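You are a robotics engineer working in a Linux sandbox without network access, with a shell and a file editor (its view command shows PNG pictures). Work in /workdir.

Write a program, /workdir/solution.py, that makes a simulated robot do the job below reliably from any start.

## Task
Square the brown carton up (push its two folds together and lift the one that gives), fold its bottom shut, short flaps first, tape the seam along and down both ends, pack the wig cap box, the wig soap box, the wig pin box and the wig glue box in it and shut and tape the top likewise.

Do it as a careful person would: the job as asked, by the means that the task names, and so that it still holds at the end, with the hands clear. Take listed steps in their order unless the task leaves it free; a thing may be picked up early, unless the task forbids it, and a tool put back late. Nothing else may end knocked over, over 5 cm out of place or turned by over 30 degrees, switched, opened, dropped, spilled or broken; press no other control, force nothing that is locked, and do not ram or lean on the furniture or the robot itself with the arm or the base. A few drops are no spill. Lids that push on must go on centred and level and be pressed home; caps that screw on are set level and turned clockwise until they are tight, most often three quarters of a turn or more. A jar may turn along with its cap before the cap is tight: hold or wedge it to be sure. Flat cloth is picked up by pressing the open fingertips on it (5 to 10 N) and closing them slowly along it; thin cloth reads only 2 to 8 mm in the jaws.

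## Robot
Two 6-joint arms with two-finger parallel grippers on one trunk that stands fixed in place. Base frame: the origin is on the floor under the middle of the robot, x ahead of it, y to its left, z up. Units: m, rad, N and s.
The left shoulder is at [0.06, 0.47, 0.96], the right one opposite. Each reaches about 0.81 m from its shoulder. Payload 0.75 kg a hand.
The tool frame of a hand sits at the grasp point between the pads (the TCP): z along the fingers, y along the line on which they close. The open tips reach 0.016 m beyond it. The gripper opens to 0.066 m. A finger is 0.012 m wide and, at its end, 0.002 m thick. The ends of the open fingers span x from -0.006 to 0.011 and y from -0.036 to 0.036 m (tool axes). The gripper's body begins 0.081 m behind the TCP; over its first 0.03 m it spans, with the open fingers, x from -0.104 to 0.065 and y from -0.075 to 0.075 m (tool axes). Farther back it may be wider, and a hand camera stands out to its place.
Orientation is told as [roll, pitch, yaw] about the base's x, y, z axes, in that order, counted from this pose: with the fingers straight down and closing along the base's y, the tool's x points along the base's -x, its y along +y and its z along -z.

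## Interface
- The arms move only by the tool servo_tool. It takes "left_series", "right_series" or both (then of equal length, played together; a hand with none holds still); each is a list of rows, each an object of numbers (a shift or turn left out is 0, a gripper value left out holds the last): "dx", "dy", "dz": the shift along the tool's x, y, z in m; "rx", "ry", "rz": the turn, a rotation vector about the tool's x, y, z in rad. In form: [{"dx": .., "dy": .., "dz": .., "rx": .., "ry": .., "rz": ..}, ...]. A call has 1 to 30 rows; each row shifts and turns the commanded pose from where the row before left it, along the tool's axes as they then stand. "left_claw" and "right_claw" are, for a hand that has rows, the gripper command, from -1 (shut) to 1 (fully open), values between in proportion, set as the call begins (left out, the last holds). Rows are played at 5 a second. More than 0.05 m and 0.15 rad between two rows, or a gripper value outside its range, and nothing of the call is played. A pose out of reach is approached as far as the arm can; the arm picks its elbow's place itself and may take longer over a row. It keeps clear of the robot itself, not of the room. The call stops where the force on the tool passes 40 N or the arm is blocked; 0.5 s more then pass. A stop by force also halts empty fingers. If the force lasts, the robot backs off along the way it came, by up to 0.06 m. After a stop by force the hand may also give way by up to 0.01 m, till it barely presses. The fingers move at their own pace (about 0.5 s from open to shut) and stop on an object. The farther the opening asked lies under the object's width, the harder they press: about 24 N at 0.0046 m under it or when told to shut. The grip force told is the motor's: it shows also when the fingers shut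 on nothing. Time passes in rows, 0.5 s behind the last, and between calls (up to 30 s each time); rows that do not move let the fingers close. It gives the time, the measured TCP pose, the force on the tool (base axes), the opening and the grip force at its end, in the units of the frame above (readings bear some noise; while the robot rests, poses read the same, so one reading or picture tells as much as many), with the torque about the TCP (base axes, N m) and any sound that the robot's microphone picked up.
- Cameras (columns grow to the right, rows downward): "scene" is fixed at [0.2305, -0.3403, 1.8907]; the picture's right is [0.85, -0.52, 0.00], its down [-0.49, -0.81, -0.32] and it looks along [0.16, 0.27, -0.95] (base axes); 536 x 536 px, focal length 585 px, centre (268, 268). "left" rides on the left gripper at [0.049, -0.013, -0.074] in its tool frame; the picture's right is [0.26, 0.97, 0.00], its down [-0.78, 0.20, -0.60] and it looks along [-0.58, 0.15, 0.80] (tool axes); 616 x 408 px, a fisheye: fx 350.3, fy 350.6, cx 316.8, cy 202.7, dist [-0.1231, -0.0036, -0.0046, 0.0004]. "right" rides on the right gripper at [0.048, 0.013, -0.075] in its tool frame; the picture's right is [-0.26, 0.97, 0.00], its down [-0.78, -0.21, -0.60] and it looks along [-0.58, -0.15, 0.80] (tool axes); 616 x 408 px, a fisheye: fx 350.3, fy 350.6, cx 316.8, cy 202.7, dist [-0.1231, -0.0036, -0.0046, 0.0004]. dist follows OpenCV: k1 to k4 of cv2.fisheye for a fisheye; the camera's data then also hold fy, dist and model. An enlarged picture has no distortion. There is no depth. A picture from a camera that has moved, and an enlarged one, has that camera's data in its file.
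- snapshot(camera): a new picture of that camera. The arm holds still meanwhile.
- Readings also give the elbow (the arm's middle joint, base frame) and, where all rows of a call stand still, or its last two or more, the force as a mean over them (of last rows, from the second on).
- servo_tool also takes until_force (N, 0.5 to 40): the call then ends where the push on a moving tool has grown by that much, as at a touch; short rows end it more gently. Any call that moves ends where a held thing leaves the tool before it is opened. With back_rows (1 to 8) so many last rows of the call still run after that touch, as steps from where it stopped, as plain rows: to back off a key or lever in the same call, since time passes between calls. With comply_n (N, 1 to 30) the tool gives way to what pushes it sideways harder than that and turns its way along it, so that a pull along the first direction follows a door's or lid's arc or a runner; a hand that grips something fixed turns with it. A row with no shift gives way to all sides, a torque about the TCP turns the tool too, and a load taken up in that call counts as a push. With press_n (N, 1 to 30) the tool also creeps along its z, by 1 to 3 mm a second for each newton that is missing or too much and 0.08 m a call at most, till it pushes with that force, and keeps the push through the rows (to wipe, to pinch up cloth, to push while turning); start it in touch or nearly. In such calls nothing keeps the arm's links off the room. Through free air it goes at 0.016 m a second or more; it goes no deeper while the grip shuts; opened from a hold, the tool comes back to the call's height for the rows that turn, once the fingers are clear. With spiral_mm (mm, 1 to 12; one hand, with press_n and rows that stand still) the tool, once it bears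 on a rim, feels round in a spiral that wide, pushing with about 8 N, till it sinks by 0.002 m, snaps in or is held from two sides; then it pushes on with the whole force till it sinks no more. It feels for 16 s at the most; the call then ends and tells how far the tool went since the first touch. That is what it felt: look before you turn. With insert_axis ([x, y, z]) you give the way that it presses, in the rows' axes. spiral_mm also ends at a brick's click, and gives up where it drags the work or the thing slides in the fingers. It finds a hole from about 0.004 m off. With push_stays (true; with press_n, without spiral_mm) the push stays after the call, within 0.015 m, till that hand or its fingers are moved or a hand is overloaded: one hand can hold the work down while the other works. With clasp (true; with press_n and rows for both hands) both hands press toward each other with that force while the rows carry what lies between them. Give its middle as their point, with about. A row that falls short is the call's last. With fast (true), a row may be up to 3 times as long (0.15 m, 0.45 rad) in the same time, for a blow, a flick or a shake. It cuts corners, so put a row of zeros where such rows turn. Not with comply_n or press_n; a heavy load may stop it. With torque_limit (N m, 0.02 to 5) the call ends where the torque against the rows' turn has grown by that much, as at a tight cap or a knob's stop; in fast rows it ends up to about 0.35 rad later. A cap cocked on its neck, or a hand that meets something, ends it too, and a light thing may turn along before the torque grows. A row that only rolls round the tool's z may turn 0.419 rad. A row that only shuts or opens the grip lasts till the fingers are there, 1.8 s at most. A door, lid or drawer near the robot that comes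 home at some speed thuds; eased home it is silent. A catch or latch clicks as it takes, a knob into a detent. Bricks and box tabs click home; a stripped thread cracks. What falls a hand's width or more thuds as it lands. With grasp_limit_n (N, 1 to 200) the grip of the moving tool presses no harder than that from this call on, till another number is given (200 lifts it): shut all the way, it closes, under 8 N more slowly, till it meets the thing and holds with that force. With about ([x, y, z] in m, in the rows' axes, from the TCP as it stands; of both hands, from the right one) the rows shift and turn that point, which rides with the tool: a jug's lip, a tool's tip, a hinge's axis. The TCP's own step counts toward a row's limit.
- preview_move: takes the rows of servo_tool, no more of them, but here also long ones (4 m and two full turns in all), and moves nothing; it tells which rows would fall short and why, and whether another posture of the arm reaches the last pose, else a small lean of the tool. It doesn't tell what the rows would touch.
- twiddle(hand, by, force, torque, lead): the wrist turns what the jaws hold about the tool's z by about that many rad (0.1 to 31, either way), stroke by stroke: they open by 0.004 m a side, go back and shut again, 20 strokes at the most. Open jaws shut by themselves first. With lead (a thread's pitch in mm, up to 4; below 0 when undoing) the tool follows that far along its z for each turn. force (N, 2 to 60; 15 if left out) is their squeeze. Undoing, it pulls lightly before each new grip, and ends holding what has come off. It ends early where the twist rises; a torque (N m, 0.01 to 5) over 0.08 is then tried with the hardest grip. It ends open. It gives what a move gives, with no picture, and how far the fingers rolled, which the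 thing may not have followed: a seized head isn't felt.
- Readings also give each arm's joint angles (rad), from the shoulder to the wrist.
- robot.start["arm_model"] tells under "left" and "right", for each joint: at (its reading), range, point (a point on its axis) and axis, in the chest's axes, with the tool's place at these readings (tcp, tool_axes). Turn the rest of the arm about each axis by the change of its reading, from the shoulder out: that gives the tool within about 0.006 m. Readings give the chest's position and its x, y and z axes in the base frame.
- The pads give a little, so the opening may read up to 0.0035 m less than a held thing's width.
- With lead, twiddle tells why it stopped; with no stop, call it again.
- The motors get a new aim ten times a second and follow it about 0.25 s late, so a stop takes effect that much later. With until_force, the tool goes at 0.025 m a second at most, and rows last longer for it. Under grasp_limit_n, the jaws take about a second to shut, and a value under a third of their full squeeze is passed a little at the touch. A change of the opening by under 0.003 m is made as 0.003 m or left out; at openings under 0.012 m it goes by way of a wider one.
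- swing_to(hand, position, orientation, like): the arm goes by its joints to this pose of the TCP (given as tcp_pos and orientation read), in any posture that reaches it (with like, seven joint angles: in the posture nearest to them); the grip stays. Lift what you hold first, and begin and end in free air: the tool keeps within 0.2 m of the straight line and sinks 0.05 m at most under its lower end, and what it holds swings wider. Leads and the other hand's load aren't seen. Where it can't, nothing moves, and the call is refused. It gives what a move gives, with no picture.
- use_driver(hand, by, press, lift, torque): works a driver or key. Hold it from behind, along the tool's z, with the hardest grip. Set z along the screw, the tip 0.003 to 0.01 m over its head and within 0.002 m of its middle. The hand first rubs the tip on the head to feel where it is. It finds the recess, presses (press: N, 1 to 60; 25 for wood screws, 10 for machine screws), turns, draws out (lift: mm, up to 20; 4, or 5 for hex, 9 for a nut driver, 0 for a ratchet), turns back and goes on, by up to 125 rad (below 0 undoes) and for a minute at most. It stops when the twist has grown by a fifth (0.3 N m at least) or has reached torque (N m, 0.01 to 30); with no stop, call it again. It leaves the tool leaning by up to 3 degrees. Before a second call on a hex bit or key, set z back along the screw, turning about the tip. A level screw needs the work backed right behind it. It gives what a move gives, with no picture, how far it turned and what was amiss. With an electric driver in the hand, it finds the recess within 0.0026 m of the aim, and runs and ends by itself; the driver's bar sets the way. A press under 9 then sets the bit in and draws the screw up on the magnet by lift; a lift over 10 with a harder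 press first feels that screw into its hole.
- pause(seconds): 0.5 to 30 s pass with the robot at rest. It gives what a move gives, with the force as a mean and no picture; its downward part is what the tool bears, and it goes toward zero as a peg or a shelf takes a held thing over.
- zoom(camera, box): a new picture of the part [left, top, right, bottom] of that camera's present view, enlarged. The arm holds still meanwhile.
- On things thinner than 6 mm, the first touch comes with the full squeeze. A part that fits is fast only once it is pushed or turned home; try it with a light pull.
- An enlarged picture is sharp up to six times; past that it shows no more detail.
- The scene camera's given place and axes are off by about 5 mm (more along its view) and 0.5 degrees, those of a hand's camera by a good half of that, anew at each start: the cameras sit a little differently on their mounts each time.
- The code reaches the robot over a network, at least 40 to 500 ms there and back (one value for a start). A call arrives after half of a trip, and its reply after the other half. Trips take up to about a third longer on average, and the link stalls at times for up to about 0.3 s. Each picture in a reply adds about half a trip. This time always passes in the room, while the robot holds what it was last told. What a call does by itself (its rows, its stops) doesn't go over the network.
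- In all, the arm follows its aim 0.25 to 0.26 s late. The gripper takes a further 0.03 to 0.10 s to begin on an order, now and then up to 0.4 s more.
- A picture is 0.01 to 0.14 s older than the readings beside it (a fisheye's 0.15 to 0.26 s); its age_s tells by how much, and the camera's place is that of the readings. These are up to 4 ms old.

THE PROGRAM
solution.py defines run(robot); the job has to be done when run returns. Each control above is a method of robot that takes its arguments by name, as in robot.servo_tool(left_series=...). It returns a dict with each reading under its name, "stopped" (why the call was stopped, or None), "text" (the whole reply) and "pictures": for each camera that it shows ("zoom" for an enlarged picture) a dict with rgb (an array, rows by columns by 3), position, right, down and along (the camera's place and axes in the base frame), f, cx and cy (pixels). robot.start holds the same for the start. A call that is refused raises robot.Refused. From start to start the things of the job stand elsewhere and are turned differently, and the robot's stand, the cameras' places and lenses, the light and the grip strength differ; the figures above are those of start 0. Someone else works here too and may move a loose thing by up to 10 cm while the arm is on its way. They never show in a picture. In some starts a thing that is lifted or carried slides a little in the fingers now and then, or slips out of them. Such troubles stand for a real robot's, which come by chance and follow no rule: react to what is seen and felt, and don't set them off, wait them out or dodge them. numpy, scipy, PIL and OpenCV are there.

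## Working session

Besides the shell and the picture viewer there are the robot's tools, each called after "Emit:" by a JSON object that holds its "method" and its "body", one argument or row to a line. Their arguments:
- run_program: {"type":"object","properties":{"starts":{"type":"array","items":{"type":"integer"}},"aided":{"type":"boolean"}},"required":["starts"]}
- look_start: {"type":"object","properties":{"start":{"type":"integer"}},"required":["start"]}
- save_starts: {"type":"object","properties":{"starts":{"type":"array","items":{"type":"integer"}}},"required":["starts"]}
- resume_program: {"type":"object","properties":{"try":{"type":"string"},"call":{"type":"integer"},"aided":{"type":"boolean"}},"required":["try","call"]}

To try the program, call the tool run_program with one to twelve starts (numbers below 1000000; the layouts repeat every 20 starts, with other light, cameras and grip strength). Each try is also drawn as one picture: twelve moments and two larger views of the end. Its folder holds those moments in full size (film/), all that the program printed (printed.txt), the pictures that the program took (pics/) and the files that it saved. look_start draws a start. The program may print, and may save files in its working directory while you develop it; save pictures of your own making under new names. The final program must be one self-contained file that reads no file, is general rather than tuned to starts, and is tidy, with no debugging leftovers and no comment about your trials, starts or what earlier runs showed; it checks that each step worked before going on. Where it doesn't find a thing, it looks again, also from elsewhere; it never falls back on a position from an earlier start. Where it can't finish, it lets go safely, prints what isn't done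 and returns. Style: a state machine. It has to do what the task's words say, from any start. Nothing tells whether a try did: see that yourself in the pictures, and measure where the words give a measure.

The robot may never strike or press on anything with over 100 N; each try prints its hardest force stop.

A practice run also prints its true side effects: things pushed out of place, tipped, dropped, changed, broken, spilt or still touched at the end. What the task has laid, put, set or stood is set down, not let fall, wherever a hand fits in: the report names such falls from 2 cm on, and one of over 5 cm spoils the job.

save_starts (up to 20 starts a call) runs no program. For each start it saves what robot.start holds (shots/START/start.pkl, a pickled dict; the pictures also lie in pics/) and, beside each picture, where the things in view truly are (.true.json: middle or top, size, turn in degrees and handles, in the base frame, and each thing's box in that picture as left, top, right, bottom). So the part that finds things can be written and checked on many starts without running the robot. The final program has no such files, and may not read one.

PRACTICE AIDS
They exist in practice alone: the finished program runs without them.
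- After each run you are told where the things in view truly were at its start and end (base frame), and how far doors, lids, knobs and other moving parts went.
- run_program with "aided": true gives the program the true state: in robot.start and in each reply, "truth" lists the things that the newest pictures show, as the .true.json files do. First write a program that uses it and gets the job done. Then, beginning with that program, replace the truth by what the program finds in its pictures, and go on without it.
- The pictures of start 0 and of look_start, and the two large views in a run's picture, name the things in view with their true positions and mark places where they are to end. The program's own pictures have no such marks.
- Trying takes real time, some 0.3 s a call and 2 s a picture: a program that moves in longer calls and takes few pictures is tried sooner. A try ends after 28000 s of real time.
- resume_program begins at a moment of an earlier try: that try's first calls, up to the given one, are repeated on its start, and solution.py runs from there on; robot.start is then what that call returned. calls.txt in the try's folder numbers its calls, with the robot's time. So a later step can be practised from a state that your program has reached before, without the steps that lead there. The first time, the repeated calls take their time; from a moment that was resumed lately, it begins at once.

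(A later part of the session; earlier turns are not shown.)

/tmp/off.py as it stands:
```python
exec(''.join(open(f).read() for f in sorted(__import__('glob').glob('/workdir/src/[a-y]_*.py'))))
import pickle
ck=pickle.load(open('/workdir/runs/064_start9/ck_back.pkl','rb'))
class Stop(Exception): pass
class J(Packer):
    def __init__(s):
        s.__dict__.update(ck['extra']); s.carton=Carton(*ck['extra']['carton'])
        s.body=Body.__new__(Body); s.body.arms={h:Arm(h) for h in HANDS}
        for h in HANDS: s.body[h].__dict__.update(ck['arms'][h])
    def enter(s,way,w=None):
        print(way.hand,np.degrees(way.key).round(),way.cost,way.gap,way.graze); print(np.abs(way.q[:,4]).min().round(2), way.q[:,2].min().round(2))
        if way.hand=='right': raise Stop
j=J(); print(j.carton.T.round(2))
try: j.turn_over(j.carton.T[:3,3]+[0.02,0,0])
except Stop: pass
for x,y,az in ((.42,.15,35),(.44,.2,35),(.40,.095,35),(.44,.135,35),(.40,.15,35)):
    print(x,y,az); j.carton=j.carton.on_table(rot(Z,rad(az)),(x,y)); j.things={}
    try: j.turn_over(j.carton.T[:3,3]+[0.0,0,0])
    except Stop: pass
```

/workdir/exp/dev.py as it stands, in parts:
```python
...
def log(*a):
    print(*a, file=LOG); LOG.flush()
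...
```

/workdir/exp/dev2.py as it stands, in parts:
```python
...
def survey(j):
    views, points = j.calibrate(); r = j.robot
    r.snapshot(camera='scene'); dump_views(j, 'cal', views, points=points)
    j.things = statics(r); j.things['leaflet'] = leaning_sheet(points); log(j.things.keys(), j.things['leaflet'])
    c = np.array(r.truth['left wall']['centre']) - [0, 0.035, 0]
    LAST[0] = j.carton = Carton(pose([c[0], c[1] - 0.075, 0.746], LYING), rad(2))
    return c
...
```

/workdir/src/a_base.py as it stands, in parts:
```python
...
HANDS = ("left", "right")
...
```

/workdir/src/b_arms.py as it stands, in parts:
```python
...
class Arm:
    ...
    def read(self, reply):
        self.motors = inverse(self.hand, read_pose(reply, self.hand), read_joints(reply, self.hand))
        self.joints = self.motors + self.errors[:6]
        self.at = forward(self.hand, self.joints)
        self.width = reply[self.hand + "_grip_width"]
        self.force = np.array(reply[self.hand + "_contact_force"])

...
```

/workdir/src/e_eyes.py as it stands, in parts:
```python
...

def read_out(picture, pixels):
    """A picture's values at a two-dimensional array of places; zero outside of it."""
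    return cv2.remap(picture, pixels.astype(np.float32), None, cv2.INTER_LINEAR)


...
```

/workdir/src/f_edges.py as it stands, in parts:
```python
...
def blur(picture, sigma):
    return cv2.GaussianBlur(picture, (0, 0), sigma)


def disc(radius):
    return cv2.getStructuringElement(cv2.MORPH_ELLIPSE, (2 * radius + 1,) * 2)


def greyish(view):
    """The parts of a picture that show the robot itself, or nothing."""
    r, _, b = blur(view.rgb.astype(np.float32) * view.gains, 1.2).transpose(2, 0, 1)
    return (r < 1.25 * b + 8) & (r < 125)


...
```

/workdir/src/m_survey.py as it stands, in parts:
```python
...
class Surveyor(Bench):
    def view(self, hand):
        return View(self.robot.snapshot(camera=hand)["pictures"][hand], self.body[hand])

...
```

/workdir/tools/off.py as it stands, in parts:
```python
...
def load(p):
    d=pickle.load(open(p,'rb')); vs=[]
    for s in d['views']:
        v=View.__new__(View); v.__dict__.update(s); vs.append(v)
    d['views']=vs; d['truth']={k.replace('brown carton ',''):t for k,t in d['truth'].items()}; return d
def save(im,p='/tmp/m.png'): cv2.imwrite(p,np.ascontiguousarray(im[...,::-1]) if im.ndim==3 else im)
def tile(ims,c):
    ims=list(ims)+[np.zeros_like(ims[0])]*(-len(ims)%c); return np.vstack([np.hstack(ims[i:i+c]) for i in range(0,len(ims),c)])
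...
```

View /tmp/m.png

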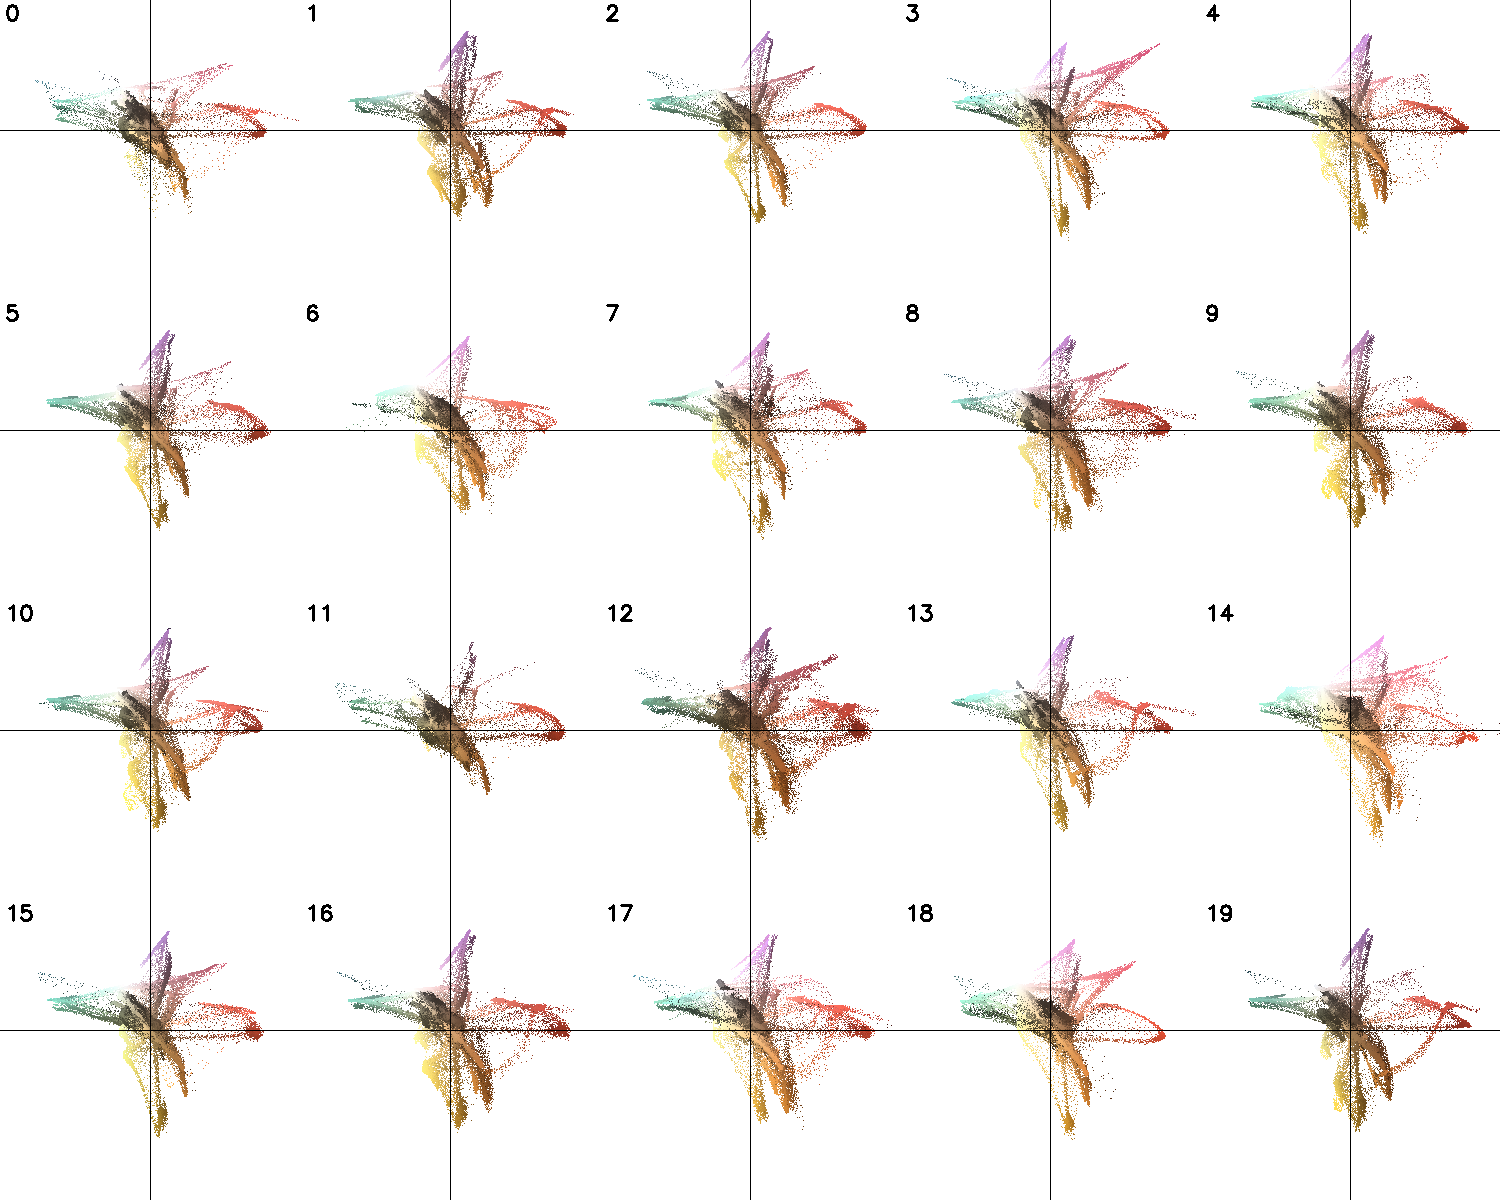

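```bash
cd /workdir; cat > src/g_colours.py <<'E'


# ---------------------------------------------------------------- finding things by their colours

def colours(view):
    """Per pixel and against the wood: how much more pink than green it is, how much cooler, and how bright."""
    red, green, blue = np.log(blur(view.rgb.astype(np.float32) * view.gains, 0.8) + 6).transpose(2, 0, 1) - np.log(WOOD + 6)[:, None, None]
    return 0.85 * (red - green) + 0.5 * (blue - green), 0.85 * (blue - green) - 0.5 * (red - green), np.maximum(red, green)


def plan_places(z, step):
    x, y = np.meshgrid(np.arange(0.15, 0.85, step), np.arange(-0.6, 0.8, step), indexing="ij")
    return np.stack([x, y, np.full(x.shape, z)], -1)
E
python3 - <<'E'
s=open('/workdir/src/e_eyes.py').read()
s=s.replace('''def read_out(''','''WOOD = np.float32([205, 162, 114])


def white_balance(views):
    """The gains that give the wood in some pictures of the table its usual colour."""
    pixels = np.concatenate([view.rgb[::4, ::4].reshape(-1, 3) for view in views]).astype(np.float32)
    red, green, blue = pixels.T
    return WOOD / np.median(pixels[(red > 110) & (red > 1.1 * green) & (green > 1.22 * blue)], 0)


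def read_out(''')
open('/workdir/src/e_eyes.py','w').write(s)
E
cat > /tmp/v3.py <<'E'
exec(open('/workdir/tools/off.py').read())
ims=[]
for f in ('keep/cal_9.pkl','keep/cal_3.pkl'):
    d=load(f); vs=d['views']; t0=time.time()
    G={h:white_balance([v for v in vs if v.hand==h]) for h in HANDS}; print(G)
    P=plan_places(0.75,0.0015); tot=0; cnt=0
    for v in vs:
        v.gains=G[v.hand]; n,t,l=colours(v)
        ok=cv2.erode(((np.abs(n)<0.1)&(t<0.14)|(l<-0.9)).astype(np.uint8)&(cv2.morphologyEx(greyish(v).astype(np.uint8),cv2.MORPH_OPEN,disc(5))==0),disc(3)).astype(np.float32)
        px=v.pixels(P); L=read_out(l,px); W=read_out(ok,px); dist=np.linalg.norm(P-v.T[:3,3],axis=-1); W=W*((v.T[2,3]-0.75)/dist)**2/dist**2
        D=cv2.morphologyEx(L,cv2.MORPH_BLACKHAT,disc(4)); tot=tot+W*np.minimum(D,0.5); cnt=cnt+W
    M=tot/(cnt+0.5); print(time.time()-t0)
    im=np.repeat(np.clip(255-M*1000,0,255).astype(np.uint8)[...,None],3,2)
    c=np.array(d['truth']['left wall']['centre'])-[0,0.035,0]
    for p in [c+[0.1265*s,y,0] for s in (-1,1) for y in (0.11,-0.04,-0.26)]+[d['truth'][k]['centre'] for k in d['truth'] if 'tray' in k]:
        cv2.circle(im,(int((p[1]+.6)/.0015),int((p[0]-.15)/.0015)),2,(255,0,0),-1)
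    ims.append(im)
save(cv2.resize(tile(ims,1),None,fx=1.5,fy=1.5))
E
python3 /tmp/v3.py
```

```text
{'left': array([1.133, 1.125, 1.129], dtype=float32), 'right': array([1.025, 1.   , 1.009], dtype=float32)}
0.9224600791931152
{'left': array([0.958, 0.936, 0.927], dtype=float32), 'right': array([0.953, 0.92 , 0.877], dtype=float32)}
0.8905093669891357
```

View /tmp/m.png

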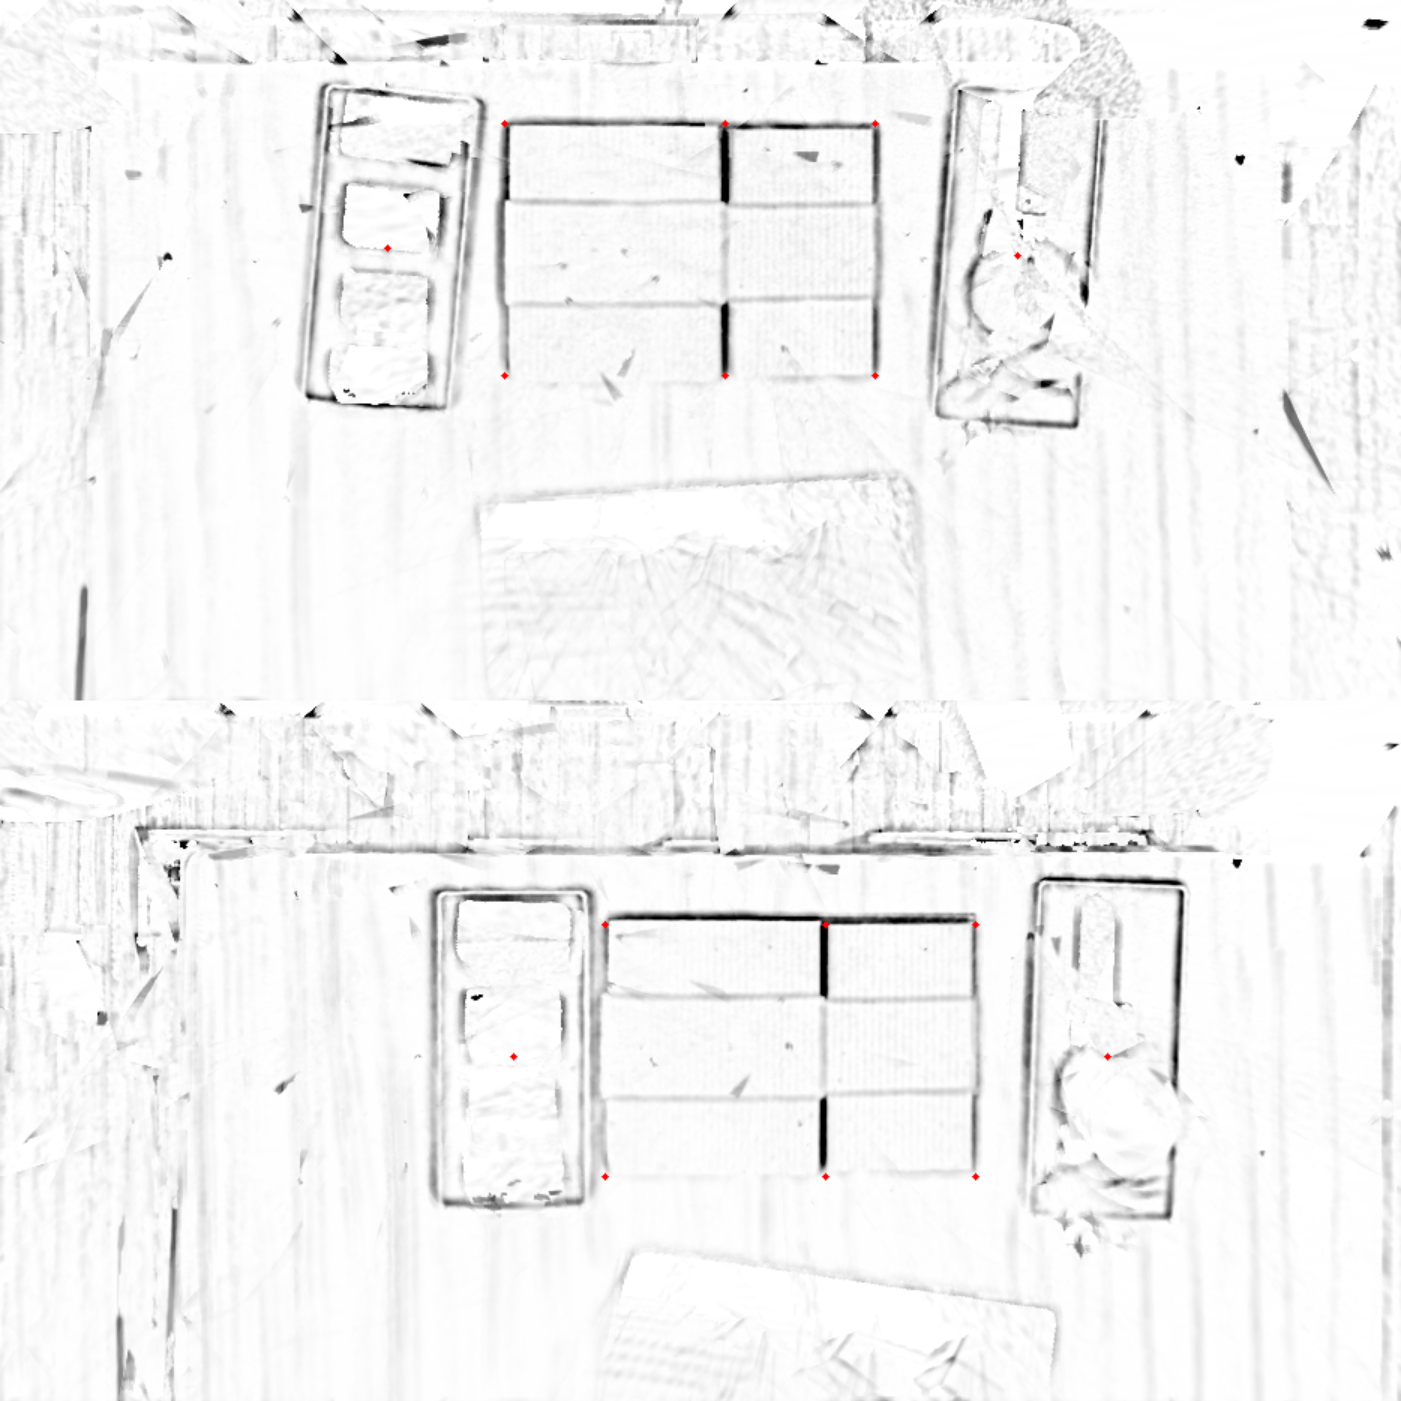

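```bash
cd /workdir; ls; wc -l src/*.py exp/dev*.py tools/*.py
```

```text
exp
keep
pics
runs
shots
solution.py
src
start0
tools
   137 src/a_base.py
   200 src/b_arms.py
    69 src/c_carton.py
   180 src/d_plan.py
   110 src/e_eyes.py
   146 src/f_edges.py
    13 src/g_colours.py
    87 src/m_hands.py
    73 src/m_survey.py
   130 src/n_square.py
   130 src/p_flaps.py
   189 src/q_tape.py
   178 src/r_pack.py
   110 exp/dev.py
    86 exp/dev2.py
    47 tools/ba.py
    72 tools/dry.py
    15 tools/hist.py
    15 tools/lay.py
    21 tools/layouts.py
    23 tools/leaf.py
    12 tools/mk.py
    38 tools/model.py
    13 tools/mont.py
    18 tools/off.py
    40 tools/rect.py
    20 tools/seq.py
    82 tools/sfm.py
    44 tools/sub.py
  2298 total
```

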